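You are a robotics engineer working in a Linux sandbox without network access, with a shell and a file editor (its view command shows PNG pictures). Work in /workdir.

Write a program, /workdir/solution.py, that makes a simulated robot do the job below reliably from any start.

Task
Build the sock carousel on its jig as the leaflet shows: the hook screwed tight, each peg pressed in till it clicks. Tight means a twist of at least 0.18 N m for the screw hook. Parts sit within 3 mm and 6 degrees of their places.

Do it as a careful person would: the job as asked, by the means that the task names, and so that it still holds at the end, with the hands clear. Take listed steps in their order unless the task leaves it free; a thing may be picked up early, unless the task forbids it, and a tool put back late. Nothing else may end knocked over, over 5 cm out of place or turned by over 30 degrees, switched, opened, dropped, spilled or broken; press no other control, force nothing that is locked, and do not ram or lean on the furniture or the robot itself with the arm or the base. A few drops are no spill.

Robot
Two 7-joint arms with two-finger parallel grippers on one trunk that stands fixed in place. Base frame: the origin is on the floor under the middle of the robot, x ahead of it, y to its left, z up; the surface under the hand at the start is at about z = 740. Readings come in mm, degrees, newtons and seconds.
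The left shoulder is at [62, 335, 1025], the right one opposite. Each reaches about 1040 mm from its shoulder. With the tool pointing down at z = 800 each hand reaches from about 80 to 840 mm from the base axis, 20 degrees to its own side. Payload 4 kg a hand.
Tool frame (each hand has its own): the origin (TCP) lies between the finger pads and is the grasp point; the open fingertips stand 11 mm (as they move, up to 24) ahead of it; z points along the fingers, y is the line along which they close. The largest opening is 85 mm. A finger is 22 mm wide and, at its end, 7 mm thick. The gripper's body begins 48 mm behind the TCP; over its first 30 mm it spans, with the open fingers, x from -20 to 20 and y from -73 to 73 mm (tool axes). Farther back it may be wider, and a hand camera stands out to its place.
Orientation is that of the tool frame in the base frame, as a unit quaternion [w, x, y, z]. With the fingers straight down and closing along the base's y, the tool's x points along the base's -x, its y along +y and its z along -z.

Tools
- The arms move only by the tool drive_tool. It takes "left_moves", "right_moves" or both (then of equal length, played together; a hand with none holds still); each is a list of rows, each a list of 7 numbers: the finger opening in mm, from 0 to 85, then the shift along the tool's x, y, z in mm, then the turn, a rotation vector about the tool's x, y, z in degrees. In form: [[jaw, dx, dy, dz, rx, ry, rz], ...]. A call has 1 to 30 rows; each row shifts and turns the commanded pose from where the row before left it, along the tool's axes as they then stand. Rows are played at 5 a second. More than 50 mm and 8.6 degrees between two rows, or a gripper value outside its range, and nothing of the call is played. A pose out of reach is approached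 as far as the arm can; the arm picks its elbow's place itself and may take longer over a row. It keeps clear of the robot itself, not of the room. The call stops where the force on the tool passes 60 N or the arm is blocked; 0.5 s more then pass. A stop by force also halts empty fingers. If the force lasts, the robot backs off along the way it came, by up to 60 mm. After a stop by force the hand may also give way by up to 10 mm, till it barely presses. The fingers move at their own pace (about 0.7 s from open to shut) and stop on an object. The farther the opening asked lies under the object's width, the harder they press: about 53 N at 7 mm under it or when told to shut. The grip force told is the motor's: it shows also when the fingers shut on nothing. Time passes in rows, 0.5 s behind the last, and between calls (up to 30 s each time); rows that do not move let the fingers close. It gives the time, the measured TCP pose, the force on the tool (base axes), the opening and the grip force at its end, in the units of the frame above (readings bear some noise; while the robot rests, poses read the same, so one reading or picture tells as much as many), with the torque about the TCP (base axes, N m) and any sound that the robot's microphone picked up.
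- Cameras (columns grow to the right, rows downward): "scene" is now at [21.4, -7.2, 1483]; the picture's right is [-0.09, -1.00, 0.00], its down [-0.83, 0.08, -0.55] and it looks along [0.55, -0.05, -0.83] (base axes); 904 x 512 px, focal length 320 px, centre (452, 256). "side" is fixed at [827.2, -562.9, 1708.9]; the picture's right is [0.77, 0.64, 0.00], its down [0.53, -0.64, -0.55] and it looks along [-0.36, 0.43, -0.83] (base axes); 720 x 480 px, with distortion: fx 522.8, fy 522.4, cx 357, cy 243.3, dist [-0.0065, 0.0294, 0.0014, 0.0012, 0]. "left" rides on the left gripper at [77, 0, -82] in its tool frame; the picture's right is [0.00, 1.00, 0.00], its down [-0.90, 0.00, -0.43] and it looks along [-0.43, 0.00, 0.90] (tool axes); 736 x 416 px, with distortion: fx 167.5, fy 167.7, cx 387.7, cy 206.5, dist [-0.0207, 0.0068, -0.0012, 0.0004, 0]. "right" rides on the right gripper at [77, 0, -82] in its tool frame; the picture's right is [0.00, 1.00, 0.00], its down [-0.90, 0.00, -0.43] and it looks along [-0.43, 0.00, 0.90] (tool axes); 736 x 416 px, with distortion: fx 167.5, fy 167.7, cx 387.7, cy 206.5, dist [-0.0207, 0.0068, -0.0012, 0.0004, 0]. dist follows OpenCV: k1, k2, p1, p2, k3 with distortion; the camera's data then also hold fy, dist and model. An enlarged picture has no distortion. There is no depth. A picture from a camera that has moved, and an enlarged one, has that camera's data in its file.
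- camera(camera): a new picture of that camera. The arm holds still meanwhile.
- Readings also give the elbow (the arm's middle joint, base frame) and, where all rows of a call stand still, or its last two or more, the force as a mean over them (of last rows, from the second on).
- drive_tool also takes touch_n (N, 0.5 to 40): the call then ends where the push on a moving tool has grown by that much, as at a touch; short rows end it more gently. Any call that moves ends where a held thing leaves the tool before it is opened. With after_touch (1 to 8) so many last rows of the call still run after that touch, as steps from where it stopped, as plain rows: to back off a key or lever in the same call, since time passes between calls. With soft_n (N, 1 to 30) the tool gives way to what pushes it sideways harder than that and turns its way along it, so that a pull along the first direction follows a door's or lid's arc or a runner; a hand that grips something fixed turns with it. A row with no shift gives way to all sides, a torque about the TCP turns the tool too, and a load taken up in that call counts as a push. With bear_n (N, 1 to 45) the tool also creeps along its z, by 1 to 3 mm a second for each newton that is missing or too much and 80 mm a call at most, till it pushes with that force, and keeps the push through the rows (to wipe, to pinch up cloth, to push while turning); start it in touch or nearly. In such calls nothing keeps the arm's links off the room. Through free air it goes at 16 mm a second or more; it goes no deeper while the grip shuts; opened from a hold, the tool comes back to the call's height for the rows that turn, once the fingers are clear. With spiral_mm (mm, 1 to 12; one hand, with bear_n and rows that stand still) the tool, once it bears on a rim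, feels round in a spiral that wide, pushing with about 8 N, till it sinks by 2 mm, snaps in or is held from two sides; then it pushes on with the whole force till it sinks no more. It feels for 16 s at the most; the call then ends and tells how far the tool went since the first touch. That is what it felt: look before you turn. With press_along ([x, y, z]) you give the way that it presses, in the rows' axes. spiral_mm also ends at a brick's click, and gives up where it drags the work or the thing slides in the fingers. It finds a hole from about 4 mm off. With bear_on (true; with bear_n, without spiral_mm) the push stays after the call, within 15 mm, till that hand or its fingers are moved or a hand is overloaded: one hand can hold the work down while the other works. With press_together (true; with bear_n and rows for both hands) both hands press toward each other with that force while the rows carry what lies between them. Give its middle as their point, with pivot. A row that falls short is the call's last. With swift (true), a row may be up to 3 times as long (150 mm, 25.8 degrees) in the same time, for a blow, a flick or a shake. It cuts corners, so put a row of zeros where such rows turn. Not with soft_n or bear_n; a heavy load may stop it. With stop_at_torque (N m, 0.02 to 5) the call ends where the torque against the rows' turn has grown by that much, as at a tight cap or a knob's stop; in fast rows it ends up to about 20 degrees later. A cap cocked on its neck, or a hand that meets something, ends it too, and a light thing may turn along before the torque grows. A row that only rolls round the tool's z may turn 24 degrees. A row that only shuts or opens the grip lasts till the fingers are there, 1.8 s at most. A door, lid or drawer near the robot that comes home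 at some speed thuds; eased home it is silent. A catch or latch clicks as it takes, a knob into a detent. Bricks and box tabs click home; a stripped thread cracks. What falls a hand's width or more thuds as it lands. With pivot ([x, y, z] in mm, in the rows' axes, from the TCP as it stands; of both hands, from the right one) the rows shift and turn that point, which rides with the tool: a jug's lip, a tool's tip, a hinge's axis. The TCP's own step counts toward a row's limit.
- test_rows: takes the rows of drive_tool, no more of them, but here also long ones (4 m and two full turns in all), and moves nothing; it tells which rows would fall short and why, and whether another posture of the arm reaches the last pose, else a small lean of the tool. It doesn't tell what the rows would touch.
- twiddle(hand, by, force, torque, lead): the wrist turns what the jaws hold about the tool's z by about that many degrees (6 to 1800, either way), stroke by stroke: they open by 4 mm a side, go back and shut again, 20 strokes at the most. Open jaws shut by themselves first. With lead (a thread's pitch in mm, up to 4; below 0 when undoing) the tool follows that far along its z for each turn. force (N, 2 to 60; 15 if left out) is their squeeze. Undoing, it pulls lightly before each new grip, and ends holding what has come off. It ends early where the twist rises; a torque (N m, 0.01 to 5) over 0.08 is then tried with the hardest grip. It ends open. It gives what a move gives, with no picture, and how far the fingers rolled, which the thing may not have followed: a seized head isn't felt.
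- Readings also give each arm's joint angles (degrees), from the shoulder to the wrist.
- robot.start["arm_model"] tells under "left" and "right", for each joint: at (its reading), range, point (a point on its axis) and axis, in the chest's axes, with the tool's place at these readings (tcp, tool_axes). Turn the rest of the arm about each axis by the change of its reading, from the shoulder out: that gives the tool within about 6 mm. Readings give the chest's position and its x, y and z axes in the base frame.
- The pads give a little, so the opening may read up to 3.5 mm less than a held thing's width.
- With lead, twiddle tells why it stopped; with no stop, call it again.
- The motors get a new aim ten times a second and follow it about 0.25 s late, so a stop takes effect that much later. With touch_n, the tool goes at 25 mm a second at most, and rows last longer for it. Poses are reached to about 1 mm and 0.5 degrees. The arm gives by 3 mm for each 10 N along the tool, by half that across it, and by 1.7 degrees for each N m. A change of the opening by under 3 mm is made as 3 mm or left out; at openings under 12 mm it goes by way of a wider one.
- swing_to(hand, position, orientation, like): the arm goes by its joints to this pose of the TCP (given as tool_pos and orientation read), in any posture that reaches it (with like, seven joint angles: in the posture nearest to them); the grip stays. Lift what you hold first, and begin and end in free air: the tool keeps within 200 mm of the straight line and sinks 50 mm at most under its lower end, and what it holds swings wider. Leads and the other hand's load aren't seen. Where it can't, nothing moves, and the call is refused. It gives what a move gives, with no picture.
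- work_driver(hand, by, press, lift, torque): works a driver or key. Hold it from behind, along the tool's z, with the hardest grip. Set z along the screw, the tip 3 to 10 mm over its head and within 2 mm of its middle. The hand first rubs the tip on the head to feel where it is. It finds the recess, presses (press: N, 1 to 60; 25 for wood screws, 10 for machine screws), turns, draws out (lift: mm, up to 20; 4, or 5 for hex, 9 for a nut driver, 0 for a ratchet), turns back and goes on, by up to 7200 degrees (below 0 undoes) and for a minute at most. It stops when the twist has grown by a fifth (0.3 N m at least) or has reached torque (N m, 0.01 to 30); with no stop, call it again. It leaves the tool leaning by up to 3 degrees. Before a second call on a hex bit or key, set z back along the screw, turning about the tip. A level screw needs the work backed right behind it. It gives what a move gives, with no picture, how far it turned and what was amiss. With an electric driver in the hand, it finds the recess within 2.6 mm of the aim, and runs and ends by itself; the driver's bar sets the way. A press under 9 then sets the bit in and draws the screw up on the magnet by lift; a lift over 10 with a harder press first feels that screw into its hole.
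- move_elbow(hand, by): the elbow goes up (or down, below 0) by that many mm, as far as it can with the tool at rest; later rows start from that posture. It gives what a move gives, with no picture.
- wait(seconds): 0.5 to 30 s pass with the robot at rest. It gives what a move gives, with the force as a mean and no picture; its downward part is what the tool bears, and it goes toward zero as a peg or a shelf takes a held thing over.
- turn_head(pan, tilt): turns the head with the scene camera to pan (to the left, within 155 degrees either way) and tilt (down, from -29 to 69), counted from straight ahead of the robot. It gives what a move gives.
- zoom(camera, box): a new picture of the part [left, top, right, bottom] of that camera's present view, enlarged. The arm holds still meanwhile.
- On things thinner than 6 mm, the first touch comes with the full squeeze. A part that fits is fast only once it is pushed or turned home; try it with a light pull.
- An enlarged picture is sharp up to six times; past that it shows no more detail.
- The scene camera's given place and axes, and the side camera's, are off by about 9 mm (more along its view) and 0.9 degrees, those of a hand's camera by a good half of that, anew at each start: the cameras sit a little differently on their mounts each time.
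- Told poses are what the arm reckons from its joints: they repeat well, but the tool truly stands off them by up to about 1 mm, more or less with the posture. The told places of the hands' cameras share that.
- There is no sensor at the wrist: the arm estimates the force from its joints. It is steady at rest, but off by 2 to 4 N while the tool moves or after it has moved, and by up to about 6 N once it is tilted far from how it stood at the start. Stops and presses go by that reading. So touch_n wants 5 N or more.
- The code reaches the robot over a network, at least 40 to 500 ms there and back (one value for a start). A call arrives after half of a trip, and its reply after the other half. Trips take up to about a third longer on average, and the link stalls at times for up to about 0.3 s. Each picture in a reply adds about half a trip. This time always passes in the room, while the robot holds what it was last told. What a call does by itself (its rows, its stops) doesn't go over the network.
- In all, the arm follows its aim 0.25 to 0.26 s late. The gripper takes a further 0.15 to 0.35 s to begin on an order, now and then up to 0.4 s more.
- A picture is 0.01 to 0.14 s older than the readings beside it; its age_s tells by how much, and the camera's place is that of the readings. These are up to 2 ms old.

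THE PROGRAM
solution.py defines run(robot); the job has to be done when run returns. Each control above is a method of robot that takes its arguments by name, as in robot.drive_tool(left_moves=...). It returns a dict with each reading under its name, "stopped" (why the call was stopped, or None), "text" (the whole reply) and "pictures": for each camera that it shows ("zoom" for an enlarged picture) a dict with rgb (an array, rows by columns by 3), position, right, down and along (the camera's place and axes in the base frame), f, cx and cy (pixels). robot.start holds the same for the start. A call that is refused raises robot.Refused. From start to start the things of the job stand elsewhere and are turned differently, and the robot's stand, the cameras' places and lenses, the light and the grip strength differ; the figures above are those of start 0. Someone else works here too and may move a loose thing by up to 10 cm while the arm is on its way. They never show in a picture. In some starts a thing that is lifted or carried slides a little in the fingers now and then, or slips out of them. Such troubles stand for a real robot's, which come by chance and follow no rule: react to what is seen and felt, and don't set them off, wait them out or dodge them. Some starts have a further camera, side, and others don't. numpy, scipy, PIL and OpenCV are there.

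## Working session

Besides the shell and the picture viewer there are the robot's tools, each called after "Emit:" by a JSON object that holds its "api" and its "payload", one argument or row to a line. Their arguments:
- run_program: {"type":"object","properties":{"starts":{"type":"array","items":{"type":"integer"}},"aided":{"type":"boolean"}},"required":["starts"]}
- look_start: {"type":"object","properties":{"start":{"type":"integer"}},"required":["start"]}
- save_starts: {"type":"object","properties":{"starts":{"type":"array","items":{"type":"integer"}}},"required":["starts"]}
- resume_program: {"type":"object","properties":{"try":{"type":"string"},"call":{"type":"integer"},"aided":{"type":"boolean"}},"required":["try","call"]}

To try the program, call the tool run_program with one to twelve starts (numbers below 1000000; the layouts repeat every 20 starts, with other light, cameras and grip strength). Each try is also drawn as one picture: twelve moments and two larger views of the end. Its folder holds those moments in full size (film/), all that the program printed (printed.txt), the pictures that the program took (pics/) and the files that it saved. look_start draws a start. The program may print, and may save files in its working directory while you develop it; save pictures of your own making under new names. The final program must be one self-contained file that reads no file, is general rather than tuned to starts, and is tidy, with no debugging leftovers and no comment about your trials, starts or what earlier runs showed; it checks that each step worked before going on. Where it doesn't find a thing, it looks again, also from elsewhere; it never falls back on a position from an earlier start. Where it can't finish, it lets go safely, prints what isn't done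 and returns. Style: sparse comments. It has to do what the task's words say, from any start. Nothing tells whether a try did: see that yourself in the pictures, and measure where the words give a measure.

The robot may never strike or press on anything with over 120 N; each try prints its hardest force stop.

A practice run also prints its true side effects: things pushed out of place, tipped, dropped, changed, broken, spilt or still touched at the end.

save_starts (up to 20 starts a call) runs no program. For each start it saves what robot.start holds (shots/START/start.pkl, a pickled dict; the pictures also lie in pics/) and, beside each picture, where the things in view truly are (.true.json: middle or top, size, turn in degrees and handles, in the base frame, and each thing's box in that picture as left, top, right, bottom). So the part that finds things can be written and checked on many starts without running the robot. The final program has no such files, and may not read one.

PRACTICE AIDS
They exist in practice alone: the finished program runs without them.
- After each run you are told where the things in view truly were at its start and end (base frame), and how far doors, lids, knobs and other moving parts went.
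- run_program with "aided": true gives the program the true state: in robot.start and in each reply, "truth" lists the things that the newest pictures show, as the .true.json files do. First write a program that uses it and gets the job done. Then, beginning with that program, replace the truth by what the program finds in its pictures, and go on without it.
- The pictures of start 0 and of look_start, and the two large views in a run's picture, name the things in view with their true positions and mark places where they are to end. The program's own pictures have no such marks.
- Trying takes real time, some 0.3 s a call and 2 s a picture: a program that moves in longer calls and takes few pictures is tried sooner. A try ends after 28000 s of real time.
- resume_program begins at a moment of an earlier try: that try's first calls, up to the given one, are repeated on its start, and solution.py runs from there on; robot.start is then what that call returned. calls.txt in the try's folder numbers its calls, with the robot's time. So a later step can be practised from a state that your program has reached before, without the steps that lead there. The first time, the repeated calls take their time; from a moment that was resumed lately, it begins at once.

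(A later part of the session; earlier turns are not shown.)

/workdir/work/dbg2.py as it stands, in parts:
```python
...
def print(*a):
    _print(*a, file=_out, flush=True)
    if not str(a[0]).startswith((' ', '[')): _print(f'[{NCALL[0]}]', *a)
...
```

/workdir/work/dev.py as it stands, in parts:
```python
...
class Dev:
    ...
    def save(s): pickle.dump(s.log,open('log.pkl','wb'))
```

Emit:
{"api": "run_program", "payload": {
  "starts": [1024,1025,1026,1027,1028,1029,1030,1031,1032,1033,1034,1035]
}}

```text
start 1024: the program ran to its end; ended at 986 s after 721 calls; force stops 1, the hardest at 60 N; side effects: none; picture: runs/060_start1024/film.png
truly, at the start (base frame, mm): carousel hub middle [590.0, -112.0, 763.0], turned 114.0 degrees; carousel arm middle [493.0, 245.0, 746.0], turned -80.0 degrees; carousel arm middle [620.0, 342.0, 746.0], turned 63.0 degrees; carousel arm middle [579.0, 109.0, 746.0], turned -59.0 degrees; carousel arm middle [345.0, 233.0, 746.0], turned 63.0 degrees; hub cover middle [279.0, -395.0, 745.0], turned -83.0 degrees; red hanging peg middle [401.0, -182.0, 787.0], turned -102.0 degrees; yellow hanging peg middle [449.0, -243.0, 787.0], turned -102.0 degrees; red hanging peg middle [439.0, -292.0, 787.0], turned -102.0 degrees; yellow hanging peg middle [369.0, -328.0, 787.0], turned -102.0 degrees; red hanging peg middle [391.0, -231.0, 787.0], turned -102.0 degrees; yellow hanging peg middle [460.0, -194.0, 787.0], turned -102.0 degrees; red hanging peg middle [380.0, -279.0, 787.0], turned -102.0 degrees; yellow hanging peg middle [428.0, -341.0, 787.0], turned -102.0 degrees; screw hook middle [528.0, -490.0, 751.0], turned 178.0 degrees; peg rest middle [415.0, -261.0, 775.0], turned -102.0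 degrees
truly, at the end (base frame, mm): carousel hub middle [413.0, 0.0, 833.0], turned 134.0 degrees; carousel arm middle [474.0, 61.0, 828.0], turned 44.0 degrees; carousel arm middle [474.0, -60.0, 828.0], turned -44.0 degrees; carousel arm middle [352.0, -60.0, 828.0], turned -135.0 degrees; carousel arm middle [352.0, 62.0, 828.0], turned 135.0 degrees; hub cover middle [412.0, 0.0, 839.0], turned 5.0 degrees; red hanging peg middle [349.0, 65.0, 811.0], turned -46.0 degrees; yellow hanging peg middle [514.0, -99.0, 811.0], turned 136.0 degrees; red hanging peg middle [477.0, 64.0, 811.0], turned 43.0 degrees; yellow hanging peg middle [312.0, -100.0, 811.0], turned 44.0 degrees; red hanging peg middle [477.0, -63.0, 811.0], turned 135.0 degrees; yellow hanging peg middle [312.0, 101.0, 811.0], turned 135.0 degrees; red hanging peg middle [349.0, -63.0, 811.0], turned -136.0 degrees; yellow hanging peg middle [514.0, 100.0, 811.0], turned 43.0 degrees; screw hook middle [412.0, 0.0, 885.0], turned -137.0 degrees; peg rest middle [415.0, -261.0, 775.0], turned -102.0 degrees
The carousel is built.

start 1025: the program ran to its end; ended at 1285 s after 826 calls; force stops 0; side effects: none; picture: runs/060_start1025/film.png
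truly, at the start (base frame, mm): carousel hub middle [258.0, -79.0, 763.0], turned 175.0 degrees; carousel arm middle [280.0, 426.0, 746.0], turned -29.0 degrees; carousel arm middle [422.0, 306.0, 746.0], turned -4.0 degrees; carousel arm middle [393.0, 434.0, 746.0], turned 88.0 degrees; carousel arm middle [539.0, 433.0, 746.0], turned -87.0 degrees; hub cover middle [624.0, -229.0, 745.0], turned 156.0 degrees; red hanging peg middle [344.0, -113.0, 787.0], turned -76.0 degrees; yellow hanging peg middle [415.0, -147.0, 787.0], turned -76.0 degrees; red hanging peg middle [426.0, -196.0, 787.0], turned -76.0 degrees; yellow hanging peg middle [380.0, -259.0, 787.0], turned -76.0 degrees; red hanging peg middle [356.0, -162.0, 787.0], turned -76.0 degrees; yellow hanging peg middle [403.0, -99.0, 787.0], turned -76.0 degrees; red hanging peg middle [368.0, -210.0, 787.0], turned -76.0 degrees; yellow hanging peg middle [438.0, -244.0, 787.0], turned -76.0 degrees; screw hook middle [552.0, -108.0, 751.0], turned 128.0 degrees; peg rest middle [391.0, -179.0, 775.0], turned -76.0 degrees
truly, at the end (base frame, mm): carousel hub middle [363.0, 150.0, 833.0], turned 133.0 degrees; carousel arm middle [425.0, 211.0, 828.0], turned 45.0 degrees; carousel arm middle [302.0, 90.0, 828.0], turned -135.0 degrees; carousel arm middle [424.0, 90.0, 828.0], turned -45.0 degrees; carousel arm middle [303.0, 211.0, 828.0], turned 135.0 degrees; hub cover middle [363.0, 151.0, 839.0], turned -4.0 degrees; red hanging peg middle [299.0, 87.0, 811.0], turned -136.0 degrees; yellow hanging peg middle [464.0, 250.0, 811.0], turned 43.0 degrees; red hanging peg middle [427.0, 213.0, 811.0], turned 43.0 degrees; yellow hanging peg middle [262.0, 51.0, 811.0], turned -136.0 degrees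; red hanging peg middle [427.0, 87.0, 811.0], turned -45.0 degrees; yellow hanging peg middle [464.0, 50.0, 811.0], turned 134.0 degrees; red hanging peg middle [300.0, 214.0, 811.0], turned 134.0 degrees; yellow hanging peg middle [263.0, 250.0, 811.0], turned 134.0 degrees; screw hook middle [363.0, 151.0, 885.0], turned 144.0 degrees; peg rest middle [391.0, -179.0, 775.0], turned -76.0 degrees
Trying again: the arm isn't where it was.
The carousel is built.

start 1026: the program ran to its end; ended at 1196 s after 743 calls; force stops 1, the hardest at 60 N; side effects: none; picture: runs/060_start1026/film.png
truly, at the start (base frame, mm): carousel hub middle [598.0, -140.0, 763.0], turned -175.0 degrees; carousel arm middle [400.0, 325.0, 746.0], turned 84.0 degrees; carousel arm middle [669.0, 204.0, 746.0], turned 163.0 degrees; carousel arm middle [491.0, 337.0, 746.0], turned 96.0 degrees; carousel arm middle [593.0, 470.0, 746.0], turned -123.0 degrees; hub cover middle [681.0, -300.0, 745.0], turned 121.0 degrees; red hanging peg middle [464.0, -166.0, 787.0], turned -92.0 degrees; yellow hanging peg middle [522.0, -218.0, 787.0], turned -92.0 degrees; red hanging peg middle [521.0, -267.0, 787.0], turned -92.0 degrees; yellow hanging peg middle [459.0, -316.0, 787.0], turned -92.0 degrees; red hanging peg middle [462.0, -216.0, 787.0], turned -92.0 degrees; yellow hanging peg middle [524.0, -168.0, 787.0], turned -92.0 degrees; red hanging peg middle [461.0, -266.0, 787.0], turned -92.0 degrees; yellow hanging peg middle [519.0, -317.0, 787.0], turned -92.0 degrees; screw hook middle [388.0, -256.0, 751.0], turned 3.0 degrees; peg rest middle [492.0, -242.0, 775.0], turned -92.0 degrees
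truly, at the end (base frame, mm): carousel hub middle [513.0, 50.0, 833.0], turned -137.0 degrees; carousel arm middle [574.0, -10.0, 828.0], turned -44.0 degrees; carousel arm middle [452.0, -11.0, 828.0], turned -135.0 degrees; carousel arm middle [575.0, 111.0, 828.0], turned 45.0 degrees; carousel arm middle [453.0, 111.0, 828.0], turned 135.0 degrees; hub cover middle [514.0, 49.0, 839.0], turned 86.0 degrees; red hanging peg middle [578.0, 113.0, 811.0], turned 47.0 degrees; yellow hanging peg middle [413.0, -50.0, 811.0], turned 48.0 degrees; red hanging peg middle [577.0, -13.0, 811.0], turned 137.0 degrees; yellow hanging peg middle [413.0, 151.0, 811.0], turned 139.0 degrees; red hanging peg middle [449.0, -13.0, 811.0], turned 48.0 degrees; yellow hanging peg middle [614.0, 150.0, 811.0], turned 46.0 degrees; red hanging peg middle [450.0, 114.0, 811.0], turned 138.0 degrees; yellow hanging peg middle [614.0, -49.0, 811.0], turned 138.0 degrees; screw hook middle [513.0, 50.0, 885.0], turned 139.0 degrees; peg rest middle [492.0, -242.0, 775.0], turned -92.0 degrees
Trying again: the hand was stopped while it turned the hook.
The carousel is built.

start 1027: the program ran to its end; ended at 1082 s after 745 calls; force stops 0; side effects: none; picture: runs/060_start1027/film.png
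truly, at the start (base frame, mm): carousel hub middle [554.0, -89.0, 763.0], turned -72.0 degrees; carousel arm middle [290.0, 349.0, 746.0], turned 93.0 degrees; carousel arm middle [367.0, 482.0, 746.0], turned 111.0 degrees; carousel arm middle [443.0, 328.0, 746.0], turned 100.0 degrees; carousel arm middle [565.0, 215.0, 746.0], turned -77.0 degrees; hub cover middle [531.0, -217.0, 745.0], turned 103.0 degrees; red hanging peg middle [362.0, -176.0, 787.0], turned -95.0 degrees; yellow hanging peg middle [418.0, -230.0, 787.0], turned -95.0 degrees; red hanging peg middle [413.0, -280.0, 787.0], turned -95.0 degrees; yellow hanging peg middle [349.0, -325.0, 787.0], turned -95.0 degrees; red hanging peg middle [358.0, -225.0, 787.0], turned -95.0 degrees; yellow hanging peg middle [422.0, -181.0, 787.0], turned -95.0 degrees; red hanging peg middle [354.0, -275.0, 787.0], turned -95.0 degrees; yellow hanging peg middle [409.0, -330.0, 787.0], turned -95.0 degrees; screw hook middle [211.0, -164.0, 751.0], turned 152.0 degrees; peg rest middle [386.0, -253.0, 775.0], turned -95.0 degrees
truly, at the end (base frame, mm): carousel hub middle [363.0, 100.0, 833.0], turned 45.0 degrees; carousel arm middle [303.0, 161.0, 828.0], turned 135.0 degrees; carousel arm middle [302.0, 40.0, 828.0], turned -135.0 degrees; carousel arm middle [424.0, 39.0, 828.0], turned -44.0 degrees; carousel arm middle [425.0, 161.0, 828.0], turned 45.0 degrees; hub cover middle [364.0, 100.0, 839.0], turned -144.0 degrees; red hanging peg middle [300.0, 164.0, 811.0], turned -46.0 degrees; yellow hanging peg middle [263.0, 0.0, 811.0], turned -136.0 degrees; red hanging peg middle [428.0, 164.0, 811.0], turned 43.0 degrees; yellow hanging peg middle [464.0, 0.0, 811.0], turned -45.0 degrees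; red hanging peg middle [299.0, 37.0, 811.0], turned 45.0 degrees; yellow hanging peg middle [464.0, 200.0, 811.0], turned 45.0 degrees; red hanging peg middle [427.0, 37.0, 811.0], turned -45.0 degrees; yellow hanging peg middle [263.0, 201.0, 811.0], turned 133.0 degrees; screw hook middle [363.0, 101.0, 885.0], turned 90.0 degrees; peg rest middle [386.0, -253.0, 775.0], turned -95.0 degrees
The carousel is built.

start 1028: the program ran to its end; ended at 1180 s after 856 calls; force stops 0; side effects: none; picture: runs/060_start1028/film.png
truly, at the start (base frame, mm): carousel hub middle [589.0, -136.0, 763.0], turned 53.0 degrees; carousel arm middle [349.0, 164.0, 746.0], turned -168.0 degrees; carousel arm middle [602.0, 40.0, 746.0], turned 79.0 degrees; carousel arm middle [324.0, 316.0, 746.0], turned -125.0 degrees; carousel arm middle [498.0, 259.0, 746.0], turned 29.0 degrees; hub cover middle [582.0, -291.0, 745.0], turned 172.0 degrees; red hanging peg middle [361.0, -237.0, 787.0], turned -115.0 degrees; yellow hanging peg middle [394.0, -307.0, 787.0], turned -115.0 degrees; red hanging peg middle [373.0, -353.0, 787.0], turned -115.0 degrees; yellow hanging peg middle [298.0, -373.0, 787.0], turned -115.0 degrees; red hanging peg middle [340.0, -282.0, 787.0], turned -115.0 degrees; yellow hanging peg middle [415.0, -262.0, 787.0], turned -115.0 degrees; red hanging peg middle [319.0, -327.0, 787.0], turned -115.0 degrees; yellow hanging peg middle [352.0, -398.0, 787.0], turned -115.0 degrees; screw hook middle [565.0, -404.0, 751.0], turned -62.0 degrees; peg rest middle [357.0, -317.0, 775.0], turned -115.0 degrees
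truly, at the end (base frame, mm): carousel hub middle [414.0, 0.0, 833.0], turned -45.0 degrees; carousel arm middle [353.0, 61.0, 828.0], turned 135.0 degrees; carousel arm middle [475.0, -61.0, 828.0], turned -45.0 degrees; carousel arm middle [353.0, -61.0, 828.0], turned -135.0 degrees; carousel arm middle [474.0, 61.0, 828.0], turned 45.0 degrees; hub cover middle [413.0, 1.0, 839.0], turned 179.0 degrees; red hanging peg middle [477.0, -63.0, 811.0], turned -45.0 degrees; yellow hanging peg middle [514.0, 100.0, 811.0], turned -133.0 degrees; red hanging peg middle [351.0, 63.0, 811.0], turned -43.0 degrees; yellow hanging peg middle [514.0, -100.0, 811.0], turned 136.0 degrees; red hanging peg middle [350.0, -63.0, 811.0], turned -135.0 degrees; yellow hanging peg middle [314.0, 100.0, 811.0], turned -43.0 degrees; red hanging peg middle [477.0, 63.0, 811.0], turned 44.0 degrees; yellow hanging peg middle [314.0, -100.0, 811.0], turned 47.0 degrees; screw hook middle [413.0, 0.0, 885.0], turned -140.0 degrees; peg rest middle [357.0, -317.0, 775.0], turned -115.0 degrees
Trying again: the jig, the peg rest or the leaflet isn't seen.
Trying again: the jig, the peg rest or the leaflet isn't seen.
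Trying again: the hub has slipped in or out of the right hand.
The carousel is built.

start 1029: the program ran to its end; ended at 1102 s after 702 calls; force stops 0; side effects: none; picture: runs/060_start1029/film.png
truly, at the start (base frame, mm): carousel hub middle [413.0, -471.0, 763.0], turned -44.0 degrees; carousel arm middle [422.0, 275.0, 746.0], turned -103.0 degrees; carousel arm middle [504.0, 423.0, 746.0], turned 111.0 degrees; carousel arm middle [342.0, 331.0, 746.0], turned 102.0 degrees; carousel arm middle [626.0, 271.0, 746.0], turned 70.0 degrees; hub cover middle [663.0, -71.0, 745.0], turned -139.0 degrees; red hanging peg middle [349.0, -148.0, 787.0], turned -75.0 degrees; yellow hanging peg middle [419.0, -181.0, 787.0], turned -75.0 degrees; red hanging peg middle [432.0, -230.0, 787.0], turned -75.0 degrees; yellow hanging peg middle [386.0, -293.0, 787.0], turned -75.0 degrees; red hanging peg middle [361.0, -197.0, 787.0], turned -75.0 degrees; yellow hanging peg middle [407.0, -133.0, 787.0], turned -75.0 degrees; red hanging peg middle [374.0, -245.0, 787.0], turned -75.0 degrees; yellow hanging peg middle [445.0, -278.0, 787.0], turned -75.0 degrees; screw hook middle [578.0, -208.0, 751.0], turned 57.0 degrees; peg rest middle [397.0, -213.0, 775.0], turned -75.0 degrees
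truly, at the end (base frame, mm): carousel hub middle [463.0, 51.0, 833.0], turned 45.0 degrees; carousel arm middle [525.0, 111.0, 828.0], turned 45.0 degrees; carousel arm middle [524.0, -10.0, 828.0], turned -45.0 degrees; carousel arm middle [402.0, 112.0, 828.0], turned 135.0 degrees; carousel arm middle [403.0, -9.0, 828.0], turned -135.0 degrees; hub cover middle [463.0, 51.0, 839.0], turned -101.0 degrees; red hanging peg middle [400.0, 114.0, 811.0], turned -46.0 degrees; yellow hanging peg middle [564.0, 151.0, 811.0], turned 44.0 degrees; red hanging peg middle [527.0, -13.0, 811.0], turned 134.0 degrees; yellow hanging peg middle [363.0, -49.0, 811.0], turned -137.0 degrees; red hanging peg middle [528.0, 114.0, 811.0], turned 45.0 degrees; yellow hanging peg middle [363.0, 151.0, 811.0], turned 134.0 degrees; red hanging peg middle [400.0, -12.0, 811.0], turned 44.0 degrees; yellow hanging peg middle [564.0, -50.0, 811.0], turned -46.0 degrees; screw hook middle [463.0, 51.0, 885.0], turned -179.0 degrees; peg rest middle [397.0, -213.0, 775.0], turned -75.0 degrees
The carousel is built.

start 1030: the program ran to its end; ended at 1223 s after 808 calls; force stops 0; side effects: none; picture: runs/060_start1030/film.png
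truly, at the start (base frame, mm): carousel hub middle [504.0, -286.0, 763.0], turned 96.0 degrees; carousel arm middle [256.0, 386.0, 746.0], turned -144.0 degrees; carousel arm middle [472.0, 373.0, 746.0], turned -84.0 degrees; carousel arm middle [387.0, 323.0, 746.0], turned -69.0 degrees; carousel arm middle [559.0, 276.0, 746.0], turned -86.0 degrees; hub cover middle [545.0, 28.0, 745.0], turned -174.0 degrees; red hanging peg middle [297.0, -147.0, 787.0], turned -93.0 degrees; yellow hanging peg middle [355.0, -200.0, 787.0], turned -93.0 degrees; red hanging peg middle [352.0, -250.0, 787.0], turned -93.0 degrees; yellow hanging peg middle [290.0, -297.0, 787.0], turned -93.0 degrees; red hanging peg middle [295.0, -197.0, 787.0], turned -93.0 degrees; yellow hanging peg middle [357.0, -150.0, 787.0], turned -93.0 degrees; red hanging peg middle [292.0, -247.0, 787.0], turned -93.0 degrees; yellow hanging peg middle [350.0, -300.0, 787.0], turned -93.0 degrees; screw hook middle [517.0, -107.0, 751.0], turned -11.0 degrees; peg rest middle [323.0, -223.0, 775.0], turned -93.0 degrees
truly, at the end (base frame, mm): carousel hub middle [363.0, 100.0, 833.0], turned 135.0 degrees; carousel arm middle [302.0, 161.0, 828.0], turned 135.0 degrees; carousel arm middle [424.0, 40.0, 828.0], turned -45.0 degrees; carousel arm middle [424.0, 160.0, 828.0], turned 45.0 degrees; carousel arm middle [302.0, 40.0, 828.0], turned -135.0 degrees; hub cover middle [363.0, 101.0, 839.0], turned 30.0 degrees; red hanging peg middle [299.0, 164.0, 811.0], turned -47.0 degrees; yellow hanging peg middle [464.0, 200.0, 811.0], turned 48.0 degrees; red hanging peg middle [299.0, 37.0, 811.0], turned 48.0 degrees; yellow hanging peg middle [464.0, 1.0, 811.0], turned -45.0 degrees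; red hanging peg middle [427.0, 37.0, 811.0], turned -43.0 degrees; yellow hanging peg middle [263.0, 201.0, 811.0], turned -48.0 degrees; red hanging peg middle [427.0, 163.0, 811.0], turned 47.0 degrees; yellow hanging peg middle [262.0, 1.0, 811.0], turned -134.0 degrees; screw hook middle [362.0, 101.0, 885.0], turned 155.0 degrees; peg rest middle [324.0, -223.0, 775.0], turned -93.0 degrees
Trying again: the right hand can't get there that way.
Trying again: the right hand can't get there that way.
Trying again: the cover isn't where it was.
The carousel is built.

start 1031: the program ran to its end; ended at 1084 s after 728 calls; force stops 0; side effects: none; picture: runs/060_start1031/film.png
truly, at the start (base frame, mm): carousel hub middle [693.0, -17.0, 763.0], turned 108.0 degrees; carousel arm middle [558.0, 374.0, 746.0], turned 54.0 degrees; carousel arm middle [380.0, 366.0, 746.0], turned 56.0 degrees; carousel arm middle [703.0, 269.0, 746.0], turned 102.0 degrees; carousel arm middle [565.0, 150.0, 746.0], turned -11.0 degrees; hub cover middle [562.0, -502.0, 745.0], turned 9.0 degrees; red hanging peg middle [498.0, -178.0, 787.0], turned -91.0 degrees; yellow hanging peg middle [557.0, -229.0, 787.0], turned -91.0 degrees; red hanging peg middle [556.0, -279.0, 787.0], turned -91.0 degrees; yellow hanging peg middle [495.0, -328.0, 787.0], turned -91.0 degrees; red hanging peg middle [497.0, -228.0, 787.0], turned -91.0 degrees; yellow hanging peg middle [558.0, -179.0, 787.0], turned -91.0 degrees; red hanging peg middle [496.0, -278.0, 787.0], turned -91.0 degrees; yellow hanging peg middle [555.0, -329.0, 787.0], turned -91.0 degrees; screw hook middle [429.0, -496.0, 751.0], turned -39.0 degrees; peg rest middle [527.0, -253.0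, 775.0], turned -91.0 degrees
truly, at the end (base frame, mm): carousel hub middle [463.0, 0.0, 833.0], turned 135.0 degrees; carousel arm middle [524.0, -60.0, 828.0], turned -44.0 degrees; carousel arm middle [525.0, 61.0, 828.0], turned 45.0 degrees; carousel arm middle [403.0, 62.0, 828.0], turned 135.0 degrees; carousel arm middle [403.0, -60.0, 828.0], turned -135.0 degrees; hub cover middle [462.0, 0.0, 839.0], turned 135.0 degrees; red hanging peg middle [400.0, -63.0, 811.0], turned -133.0 degrees; yellow hanging peg middle [363.0, 101.0, 811.0], turned 136.0 degrees; red hanging peg middle [528.0, 64.0, 811.0], turned 47.0 degrees; yellow hanging peg middle [564.0, -99.0, 811.0], turned -44.0 degrees; red hanging peg middle [400.0, 64.0, 811.0], turned -43.0 degrees; yellow hanging peg middle [363.0, -100.0, 811.0], turned 46.0 degrees; red hanging peg middle [527.0, -63.0, 811.0], turned -43.0 degrees; yellow hanging peg middle [564.0, 100.0, 811.0], turned 48.0 degrees; screw hook middle [463.0, 0.0, 885.0], turned -146.0 degrees; peg rest middle [526.0, -253.0, 775.0], turned -91.0 degrees
The carousel is built.

start 1032: the program ran to its end; ended at 953 s after 637 calls; force stops 0; side effects: none; picture: runs/060_start1032/film.png
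truly, at the start (base frame, mm): carousel hub middle [586.0, 169.0, 763.0], turned -162.0 degrees; carousel arm middle [314.0, 302.0, 746.0], turned -3.0 degrees; carousel arm middle [448.0, 416.0, 746.0], turned 56.0 degrees; carousel arm middle [290.0, 462.0, 746.0], turned 85.0 degrees; carousel arm middle [438.0, 517.0, 746.0], turned 1.0 degrees; hub cover middle [316.0, -355.0, 745.0], turned 146.0 degrees; red hanging peg middle [343.0, -79.0, 787.0], turned -97.0 degrees; yellow hanging peg middle [397.0, -136.0, 787.0], turned -97.0 degrees; red hanging peg middle [391.0, -185.0, 787.0], turned -97.0 degrees; yellow hanging peg middle [325.0, -228.0, 787.0], turned -97.0 degrees; red hanging peg middle [337.0, -128.0, 787.0], turned -97.0 degrees; yellow hanging peg middle [403.0, -86.0, 787.0], turned -97.0 degrees; red hanging peg middle [331.0, -178.0, 787.0], turned -97.0 degrees; yellow hanging peg middle [385.0, -235.0, 787.0], turned -97.0 degrees; screw hook middle [507.0, -58.0, 751.0], turned -139.0 degrees; peg rest middle [364.0, -157.0, 775.0], turned -97.0 degrees
truly, at the end (base frame, mm): carousel hub middle [413.0, 150.0, 833.0], turned 136.0 degrees; carousel arm middle [353.0, 211.0, 828.0], turned 135.0 degrees; carousel arm middle [353.0, 89.0, 828.0], turned -136.0 degrees; carousel arm middle [474.0, 90.0, 828.0], turned -45.0 degrees; carousel arm middle [474.0, 211.0, 828.0], turned 45.0 degrees; hub cover middle [413.0, 149.0, 839.0], turned -83.0 degrees; red hanging peg middle [350.0, 87.0, 811.0], turned -135.0 degrees; yellow hanging peg middle [513.0, 50.0, 811.0], turned -44.0 degrees; red hanging peg middle [477.0, 214.0, 811.0], turned 46.0 degrees; yellow hanging peg middle [514.0, 250.0, 811.0], turned 46.0 degrees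; red hanging peg middle [350.0, 213.0, 811.0], turned -45.0 degrees; yellow hanging peg middle [313.0, 50.0, 811.0], turned 46.0 degrees; red hanging peg middle [477.0, 87.0, 811.0], turned -45.0 degrees; yellow hanging peg middle [313.0, 251.0, 811.0], turned -46.0 degrees; screw hook middle [413.0, 150.0, 885.0], turned 145.0 degrees; peg rest middle [364.0, -157.0, 775.0], turned -97.0 degrees
The carousel is built.

start 1033: the program ran to its end; ended at 1567 s after 819 calls; force stops 0; side effects: none; picture: runs/060_start1033/film.png
truly, at the start (base frame, mm): carousel hub middle [671.0, 13.0, 763.0], turned -69.0 degrees; carousel arm middle [366.0, 294.0, 746.0], turned 73.0 degrees; carousel arm middle [515.0, 267.0, 746.0], turned -83.0 degrees; carousel arm middle [661.0, 314.0, 746.0], turned 105.0 degrees; carousel arm middle [585.0, 122.0, 746.0], turned 18.0 degrees; hub cover middle [699.0, -416.0, 745.0], turned -82.0 degrees; red hanging peg middle [403.0, -280.0, 787.0], turned -94.0 degrees; yellow hanging peg middle [459.0, -334.0, 787.0], turned -94.0 degrees; red hanging peg middle [456.0, -384.0, 787.0], turned -94.0 degrees; yellow hanging peg middle [392.0, -429.0, 787.0], turned -94.0 degrees; red hanging peg middle [399.0, -329.0, 787.0], turned -94.0 degrees; yellow hanging peg middle [463.0, -284.0, 787.0], turned -94.0 degrees; red hanging peg middle [396.0, -379.0, 787.0], turned -94.0 degrees; yellow hanging peg middle [452.0, -433.0, 787.0], turned -94.0 degrees; screw hook middle [555.0, -436.0, 751.0], turned -112.0 degrees; peg rest middle [427.0, -356.0, 775.0], turned -94.0 degrees
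truly, at the end (base frame, mm): carousel hub middle [464.0, -50.0, 833.0], turned -45.0 degrees; carousel arm middle [403.0, 11.0, 828.0], turned 135.0 degrees; carousel arm middle [524.0, 11.0, 828.0], turned 45.0 degrees; carousel arm middle [525.0, -111.0, 828.0], turned -45.0 degrees; carousel arm middle [404.0, -110.0, 828.0], turned -135.0 degrees; hub cover middle [463.0, -50.0, 839.0], turned -79.0 degrees; red hanging peg middle [401.0, -113.0, 811.0], turned 47.0 degrees; yellow hanging peg middle [364.0, 50.0, 811.0], turned -43.0 degrees; red hanging peg middle [527.0, 14.0, 811.0], turned 45.0 degrees; yellow hanging peg middle [565.0, -150.0, 811.0], turned -45.0 degrees; red hanging peg middle [401.0, 14.0, 811.0], turned -44.0 degrees; yellow hanging peg middle [364.0, -150.0, 811.0], turned -134.0 degrees; red hanging peg middle [528.0, -114.0, 811.0], turned -44.0 degrees; yellow hanging peg middle [564.0, 50.0, 811.0], turned 47.0 degrees; screw hook middle [463.0, -50.0, 885.0], turned -145.0 degrees; peg rest middle [427.0, -357.0, 775.0], turned -94.0 degrees
Trying again: the yellow peg has slipped in or out of the right hand.
Trying again: the yellow peg may have tipped over.
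The carousel is built.

start 1034: the program ran to its end; ended at 1870 s after 1194 calls; force stops 0; side effects: none; picture: runs/060_start1034/film.png
truly, at the start (base frame, mm): carousel hub middle [664.0, -112.0, 763.0], turned 61.0 degrees; carousel arm middle [690.0, 215.0, 746.0], turned 151.0 degrees; carousel arm middle [490.0, 308.0, 746.0], turned -119.0 degrees; carousel arm middle [588.0, 383.0, 746.0], turned -81.0 degrees; carousel arm middle [660.0, 369.0, 746.0], turned 100.0 degrees; hub cover middle [714.0, 0.0, 745.0], turned 89.0 degrees; red hanging peg middle [478.0, -146.0, 787.0], turned -79.0 degrees; yellow hanging peg middle [547.0, -183.0, 787.0], turned -79.0 degrees; red hanging peg middle [557.0, -232.0, 787.0], turned -79.0 degrees; yellow hanging peg middle [508.0, -293.0, 787.0], turned -79.0 degrees; red hanging peg middle [488.0, -195.0, 787.0], turned -79.0 degrees; yellow hanging peg middle [537.0, -134.0, 787.0], turned -79.0 degrees; red hanging peg middle [498.0, -244.0, 787.0], turned -79.0 degrees; yellow hanging peg middle [567.0, -281.0, 787.0], turned -79.0 degrees; screw hook middle [667.0, -287.0, 751.0], turned 162.0 degrees; peg rest middle [523.0, -213.0, 775.0], turned -79.0 degrees
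truly, at the end (base frame, mm): carousel hub middle [513.0, 50.0, 833.0], turned -135.0 degrees; carousel arm middle [453.0, -10.0, 828.0], turned -135.0 degrees; carousel arm middle [453.0, 111.0, 828.0], turned 135.0 degrees; carousel arm middle [575.0, 111.0, 828.0], turned 45.0 degrees; carousel arm middle [575.0, -11.0, 828.0], turned -45.0 degrees; hub cover middle [513.0, 50.0, 839.0], turned 7.0 degrees; red hanging peg middle [578.0, 114.0, 811.0], turned -132.0 degrees; yellow hanging peg middle [413.0, -49.0, 811.0], turned 44.0 degrees; red hanging peg middle [578.0, -14.0, 811.0], turned -46.0 degrees; yellow hanging peg middle [413.0, 150.0, 811.0], turned 135.0 degrees; red hanging peg middle [450.0, -12.0, 811.0], turned 44.0 degrees; yellow hanging peg middle [614.0, 151.0, 811.0], turned 48.0 degrees; red hanging peg middle [450.0, 114.0, 811.0], turned -45.0 degrees; yellow hanging peg middle [615.0, -50.0, 811.0], turned -46.0 degrees; screw hook middle [513.0, 50.0, 885.0], turned -168.0 degrees; peg rest middle [523.0, -213.0, 775.0], turned -79.0 degrees
Trying again: the arm has slipped in or out of the left hand.
Trying again: the arm isn't where it was.
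Trying again: the right camera doesn't show the arm clearly.
Trying again: the arm may have tipped over.
Trying again: the arm isn't where it was.
Trying again: the right camera doesn't show the arm clearly.
Trying again: the right camera doesn't show the arm clearly.
Trying again: the right camera doesn't show the arm clearly.
Trying again: the right camera doesn't show the arm clearly.
Trying again: the right camera doesn't show the arm clearly.
Trying again: the arm has slipped in or out of the left hand.
Trying again: the arm isn't where it was.
The carousel is built.

start 1035: the program ran to its end; ended at 926 s after 706 calls; force stops 0; side effects: none; picture: runs/060_start1035/film.png
truly, at the start (base frame, mm): carousel hub middle [618.0, -70.0, 763.0], turned -109.0 degrees; carousel arm middle [480.0, 273.0, 746.0], turned -99.0 degrees; carousel arm middle [388.0, 304.0, 746.0], turned -71.0 degrees; carousel arm middle [310.0, 385.0, 746.0], turned -95.0 degrees; carousel arm middle [595.0, 227.0, 746.0], turned 148.0 degrees; hub cover middle [428.0, -527.0, 745.0], turned -140.0 degrees; red hanging peg middle [470.0, -204.0, 787.0], turned -107.0 degrees; yellow hanging peg middle [513.0, -270.0, 787.0], turned -107.0 degrees; red hanging peg middle [499.0, -317.0, 787.0], turned -107.0 degrees; yellow hanging peg middle [427.0, -348.0, 787.0], turned -107.0 degrees; red hanging peg middle [456.0, -252.0, 787.0], turned -107.0 degrees; yellow hanging peg middle [528.0, -222.0, 787.0], turned -107.0 degrees; red hanging peg middle [441.0, -300.0, 787.0], turned -107.0 degrees; yellow hanging peg middle [484.0, -365.0, 787.0], turned -107.0 degrees; screw hook middle [313.0, -305.0, 751.0], turned -136.0 degrees; peg rest middle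 [477.0, -285.0, 775.0], turned -107.0 degrees
truly, at the end (base frame, mm): carousel hub middle [618.0, -70.0, 763.0], turned -109.0 degrees; carousel arm middle [480.0, 273.0, 746.0], turned -99.0 degrees; carousel arm middle [388.0, 304.0, 746.0], turned -71.0 degrees; carousel arm middle [310.0, 385.0, 746.0], turned -95.0 degrees; carousel arm middle [595.0, 227.0, 746.0], turned 148.0 degrees; hub cover middle [428.0, -527.0, 745.0], turned -140.0 degrees; red hanging peg middle [470.0, -204.0, 787.0], turned -107.0 degrees; yellow hanging peg middle [513.0, -270.0, 787.0], turned -107.0 degrees; red hanging peg middle [499.0, -317.0, 787.0], turned -107.0 degrees; yellow hanging peg middle [427.0, -348.0, 787.0], turned -107.0 degrees; red hanging peg middle [456.0, -252.0, 787.0], turned -107.0 degrees; yellow hanging peg middle [528.0, -222.0, 787.0], turned -107.0 degrees; red hanging peg middle [441.0, -300.0, 787.0], turned -107.0 degrees; yellow hanging peg middle [484.0, -365.0, 787.0], turned -107.0 degrees; screw hook middle [313.0, -305.0, 751.0], turned -136.0 degrees; peg rest middle [477.0, -285.0, 775.0], turned -107.0 degrees
Trying again: the jig, the peg rest or the leaflet isn't seen.
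Trying again: the jig, the peg rest or the leaflet isn't seen.
Trying again: the jig, the peg rest or the leaflet isn't seen.
Trying again: the jig, the peg rest or the leaflet isn't seen.
Trying again: the jig, the peg rest or the leaflet isn't seen.
Trying again: the jig, the peg rest or the leaflet isn't seen.
Trying again: the jig, the peg rest or the leaflet isn't seen.
Trying again: the jig, the peg rest or the leaflet isn't seen.
Trying again: the jig, the peg rest or the leaflet isn't seen.
Trying again: the jig, the peg rest or the leaflet isn't seen.
Trying again: the jig, the peg rest or the leaflet isn't seen.
Trying again: the jig, the peg rest or the leaflet isn't seen.
Trying again: the jig, the peg rest or the leaflet isn't seen.
Trying again: the jig, the peg rest or the leaflet isn't seen.
Stopped: one step failed again and again. Not done: hub, arm, arm, arm, arm, cover, hook, red peg, red peg, red peg, red peg, yellow peg, yellow peg, yellow peg, yellow peg
```

```bash
cd /workdir; cat src/f_find.py
```

```text
# ---------------------------------------------------------------- finding things

CELL = 2.5
GROUND = np.stack(np.meshgrid(np.arange(80, 980, CELL), np.arange(-720, 720, CELL)), -1)


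def footprint(shape, T, half):
    return shape.outline(lambda points: apply(T, points)[:, :2] / CELL + half, (2 * half + 1,) * 2)


def grown(mask, mm):
    return cv2.dilate(mask, cv2.getStructuringElement(cv2.MORPH_ELLIPSE, (2 * int(mm / CELL) + 1,) * 2))


class Survey:
    """Pictures of the table from above, merged into ground plans."""

    def __init__(self, views):
        self.views = views
        self.known = Shape()

    def plan(self, colour, height):
        points = np.dstack([GROUND, np.full(GROUND.shape[:2], TABLE + height)])
        total, weight = np.zeros(GROUND.shape[:2], np.float32), 1e-6
        for view in self.views:
            pixels = view.project(points)
            free = 1 - Shape().add(view.mask).add(self.known).outline(view.project, view.size)
            steep = unit(view.eye - points)[..., 2] ** 12
            w = view.sample(cv2.erode(free, None).astype(np.float32), pixels) * view.inside(pixels) * steep
            total += w * view.sample(view.tints[colour].astype(np.float32), pixels)
            weight = weight + w
        return (total / weight).astype(np.float32)

    def search(self, colour, height, shape, yaws, count=1, rim=None):
        """The best places on the table for the shape, with their scores."""
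        plan = self.plan(colour, height)
        half = int((np.linalg.norm(shape.cloud[:, :2], axis=1).max() + 30) / CELL)
        best, turned = np.full(plan.shape, -1.0), np.zeros(plan.shape)
        for yaw in yaws:
            own = footprint(shape, turn(z=yaw), half)
            band = footprint(rim, turn(z=yaw), half) if rim else grown(own, 13) - grown(own, 3)
            score = cv2.filter2D(plan, -1, own / own.sum() - band / band.sum(), borderType=cv2.BORDER_CONSTANT)
            turned[score > best] = yaw
            best = np.maximum(best, score)
        found = []
        for _ in range(count):
            cell = np.unravel_index(best.argmax(), best.shape)
            T = shift(*GROUND[cell], TABLE) @ turn(z=turned[cell])
            found.append((best[cell], T))
            taken = shape.outline(lambda p: (apply(T, p)[:, :2] - GROUND[0, 0]) / CELL, best.shape[::-1])
            best[(grown(taken, 15) > 0) | (np.linalg.norm(GROUND - GROUND[cell], axis=2) < 20)] = -1
        return found

    def showing(self, shape, T, count=1):
        """The pictures that show the shape at T best."""
        points = apply(T, shape.cloud)

        def worth(view):
            seen = view.inside(view.project(points)) & ~view.mask.hides(view.eye, points)
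            seen &= ~self.known.hides(view.eye, points, -3)
            return seen.mean() ** 2 * view.f / np.linalg.norm(view.eye - T[:3, 3]) ** 2
        return sorted(self.views, key=worth, reverse=True)[:count]

    def refine(self, shape, T, spread=FLAT, count=1):
        return fit(self.showing(shape, T, count), shape, T, spread, COARSE)

    def confirmed(self, shape, guesses, spread=FLAT):
        """The pose, of (score, pose) guesses, that colours and edges bear out best, or None."""
        tried = [(score, *self.refine(shape, T, spread)) for score, T in guesses if score > 0.2]
        score, T, share = max(tried, key=lambda entry: entry[0] + entry[2], default=(0, None, 0))
        return T if share > 0.3 and score + share > 0.9 else None

    def jig(self):
        guesses = self.search("wood", 12, board_shape(), range(-45, 45, 3), 3)
        return self.confirmed(JIG, [(score, T @ turn(z=45)) for score, T in guesses], (20, 20, 5, 0, 0, 10))

    def rest(self):
        return self.confirmed(REST, self.search("wood", 70, REST, range(0, 180, 4), 4))

    def leaflet(self):
        foot, front = Shape(), Shape()
        foot.block(2, 22, -210, 210, 0, 1)
        front.block(-22, -2, -210, 210, 0, 1)
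        (score, T), = self.search("white", 0, foot, range(-50, 51, 2), rim=front)
        return self.refine(LEAFLET, T, count=3)[0] if score > 0.25 else None

    def pegs(self, rest):
        """The pegs that stand in the rest."""
        found = []
        for hole in HOLES:
            views = self.showing(HEAD, rest @ hole, 2)
            share, colour = max((colour_share([view], HEAD, rest @ hole, colour), colour)
                                for colour in SLOTS for view in views)
            if share > 0.35:
                found.append(Part(KINDS[colour], rest @ hole))
        return found

    def lying(self, wanted):
        """Parts that lie on the table, as many of each kind as `wanted` lists at the most."""
        guesses = []
        for kind in dict.fromkeys(wanted):
            for lie in (lie for lie in kind.lies if lie.yaws):
                for score, ground in self.search(kind.colour, lie.height, lie.shape, lie.yaws, 6):
                    if score > 0.42:
                        edges, _, ground = best_lie(self.showing(lie.shape, ground), [lie], ground, COARSE)
                        guesses.append((score + edges, Part(kind, ground @ lie.pose, lie)))
        found, wanted = [], list(wanted)
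        for score, part in sorted(guesses, key=lambda guess: -guess[0]):
            if score > 0.85 and part.kind in wanted and not any(overlap(part, other) for other in found):
                wanted.remove(part.kind)
                found.append(part)
        return found


def overlap(a, b):
    points = apply(inv(b.pose) @ a.pose, a.kind.shape.cloud)
    return np.mean(b.kind.shape.clearance(points) < 5) > 0.3


def carve(views, colour, points, alike):
    """Which points may, and which seem to, lie in something of this colour other than the things `alike`."""
    seen, agree, fresh = np.zeros((3, len(points)))
    for view in views:
        pixels = view.project(points)
        clear = view.inside(pixels) & ~view.mask.hides(view.eye, points, 1.0)
        tinted = clear & (view.sample(view.tints[colour].astype(np.float32), pixels) > 0.35)
        known = cv2.dilate(alike.outline(view.project, view.size), None, iterations=3)
        seen += clear
        agree += tinted
        fresh += tinted & (view.sample(known, pixels) == 0)
    may = agree >= 0.8 * seen
    return may, may & (fresh >= 2)


def lattice(low, high, step):
    return np.stack(np.meshgrid(*[np.arange(a, b, step) for a, b in zip(low, high)], indexing="ij"), -1)


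def lumps(grid, solid):
    """The connected sets of solid points, the largest first."""
    labels, count = ndimage.label(solid.reshape(grid.shape[:3]), np.ones((3, 3, 3)))
    sizes = np.bincount(labels.ravel(), minlength=count + 1)[1:]
    return [grid[labels == k + 1] for k in np.argsort(-sizes)[:8] if sizes[k] >= 5]


def traces(views, colour, alike):
    """Spots, on the table or up on something, where an unknown thing of this colour seems to be."""
    grid = lattice((*GROUND[0, 0], TABLE + 4), (*GROUND[-1, -1], TABLE + 150), 7)
    return [lump.mean(0) for lump in lumps(grid, carve(views, colour, grid.reshape(-1, 3), alike)[1])]


def likely_poses(shape, grid, may, lump, count):
    """Poses in which the shape covers the lump and keeps to where it may be, found by random climbs."""
    rng, step = np.random.default_rng(0), grid[0, 0, 1, 2] - grid[0, 0, 0, 2]
    middle = shape.cloud.mean(0)
    own = lattice(shape.cloud.min(0) - 30, shape.cloud.max(0) + 30, 2)
    gaps = np.maximum(shape.clearance(own.reshape(-1, 3)), 0).reshape(own.shape[:3])
    body, lump = rng.choice(own[gaps == 0], 120) - middle, rng.choice(lump, 120)
    outside = ndimage.distance_transform_edt(~may.reshape(grid.shape[:3])) * step

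    def read(field, cells):
        return ndimage.map_coordinates(field, np.moveaxis(cells, -1, 0), order=1, mode="nearest").mean(1)

    def cost(turns, places):
        R = turns.as_matrix()
        world = body @ R.transpose(0, 2, 1) + places[:, None]
        inner = (lump - places[:, None]) @ R + middle
        return (read(outside, (world - grid[0, 0, 0]) / step) + np.maximum(TABLE - world[..., 2], 0).mean(1)
                + 0.5 * read(gaps, (inner - own[0, 0, 0]) / 2))

    turns, places = Rotation.from_quat(rng.normal(size=(200, 4))), np.tile(lump.mean(0), (200, 1))
    costs = cost(turns, places)
    for size in np.geomspace(1, 0.05, 250):
        tried = (Rotation.from_rotvec(rng.normal(0, 0.5 * size, (200, 3))) * turns,
                 places + rng.normal(0, 7 * size, (200, 3)))
        new = cost(*tried)
        better = (new < costs)[:, None]
        turns = Rotation.from_quat(np.where(better, tried[0].as_quat(), turns.as_quat()))
        places, costs = np.where(better, tried[1], places), np.minimum(new, costs)
    poses = []
    for k in np.argsort(costs):
        T = shift(*places[k]) @ turn(*turns[int(k)].as_rotvec(degrees=True)) @ shift(*-middle)
        if len(poses) < count and all(apart(T, U)[0] > 8 or apart(T, U)[1] > 18 for U in poses):
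            poses.append(T)
    return poses


def stray_pose(views, kind, spot, alike):
    """The score and the pose of a part that lies in any way near the spot."""
    grid = lattice((*spot[:2] - 100, TABLE + 1.5), (*spot[:2] + 100, TABLE + 200), 3)
    may, seems = carve(views, kind.colour, grid.reshape(-1, 3), alike)
    found = lumps(grid, seems)
    if not found:
        return 0.0, None
    lump = max(found, key=lambda points: len(points) ** 0.5 / (25 + np.linalg.norm(points.mean(0) - spot)))
    free = (6, 6, 6, 12, 12, 12)
    rough = [match(views[::2], kind.shape, T, free, COARSE) for T in likely_poses(kind.shape, grid, may, lump, 24)]
    rough.sort(key=lambda entry: -entry[0])
    middle = shift(*(kind.shape.cloud.min(0) + kind.shape.cloud.max(0)) / 2)
    twins = [rough[0][1] @ middle @ turn(*half) @ inv(middle) for half in 180 * np.eye(3)]
    return max((match(views, kind.shape, T, free) for T in [T for _, T in rough[:4]] + twins),
               key=lambda entry: entry[0])
```

```bash
cd /workdir; python - <<'E'
from PIL import Image
import glob
o=Image.new('RGB',(1472,416*3))
fs=sorted(glob.glob('runs/060_start1035/pics/*_zoom.png'))[:4]+sorted(glob.glob('runs/060_start1028/pics/*_zoom.png'))[0:3:2]
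for k,f in enumerate(fs): o.paste(Image.open(f),(k%2*736,k//2*416))
o.save('work/m.png'); print(fs)
E
```

```text
['runs/060_start1035/pics/011_zoom.png', 'runs/060_start1035/pics/015_zoom.png', 'runs/060_start1035/pics/021_zoom.png', 'runs/060_start1035/pics/024_zoom.png', 'runs/060_start1028/pics/011_zoom.png', 'runs/060_start1028/pics/020_zoom.png']
```

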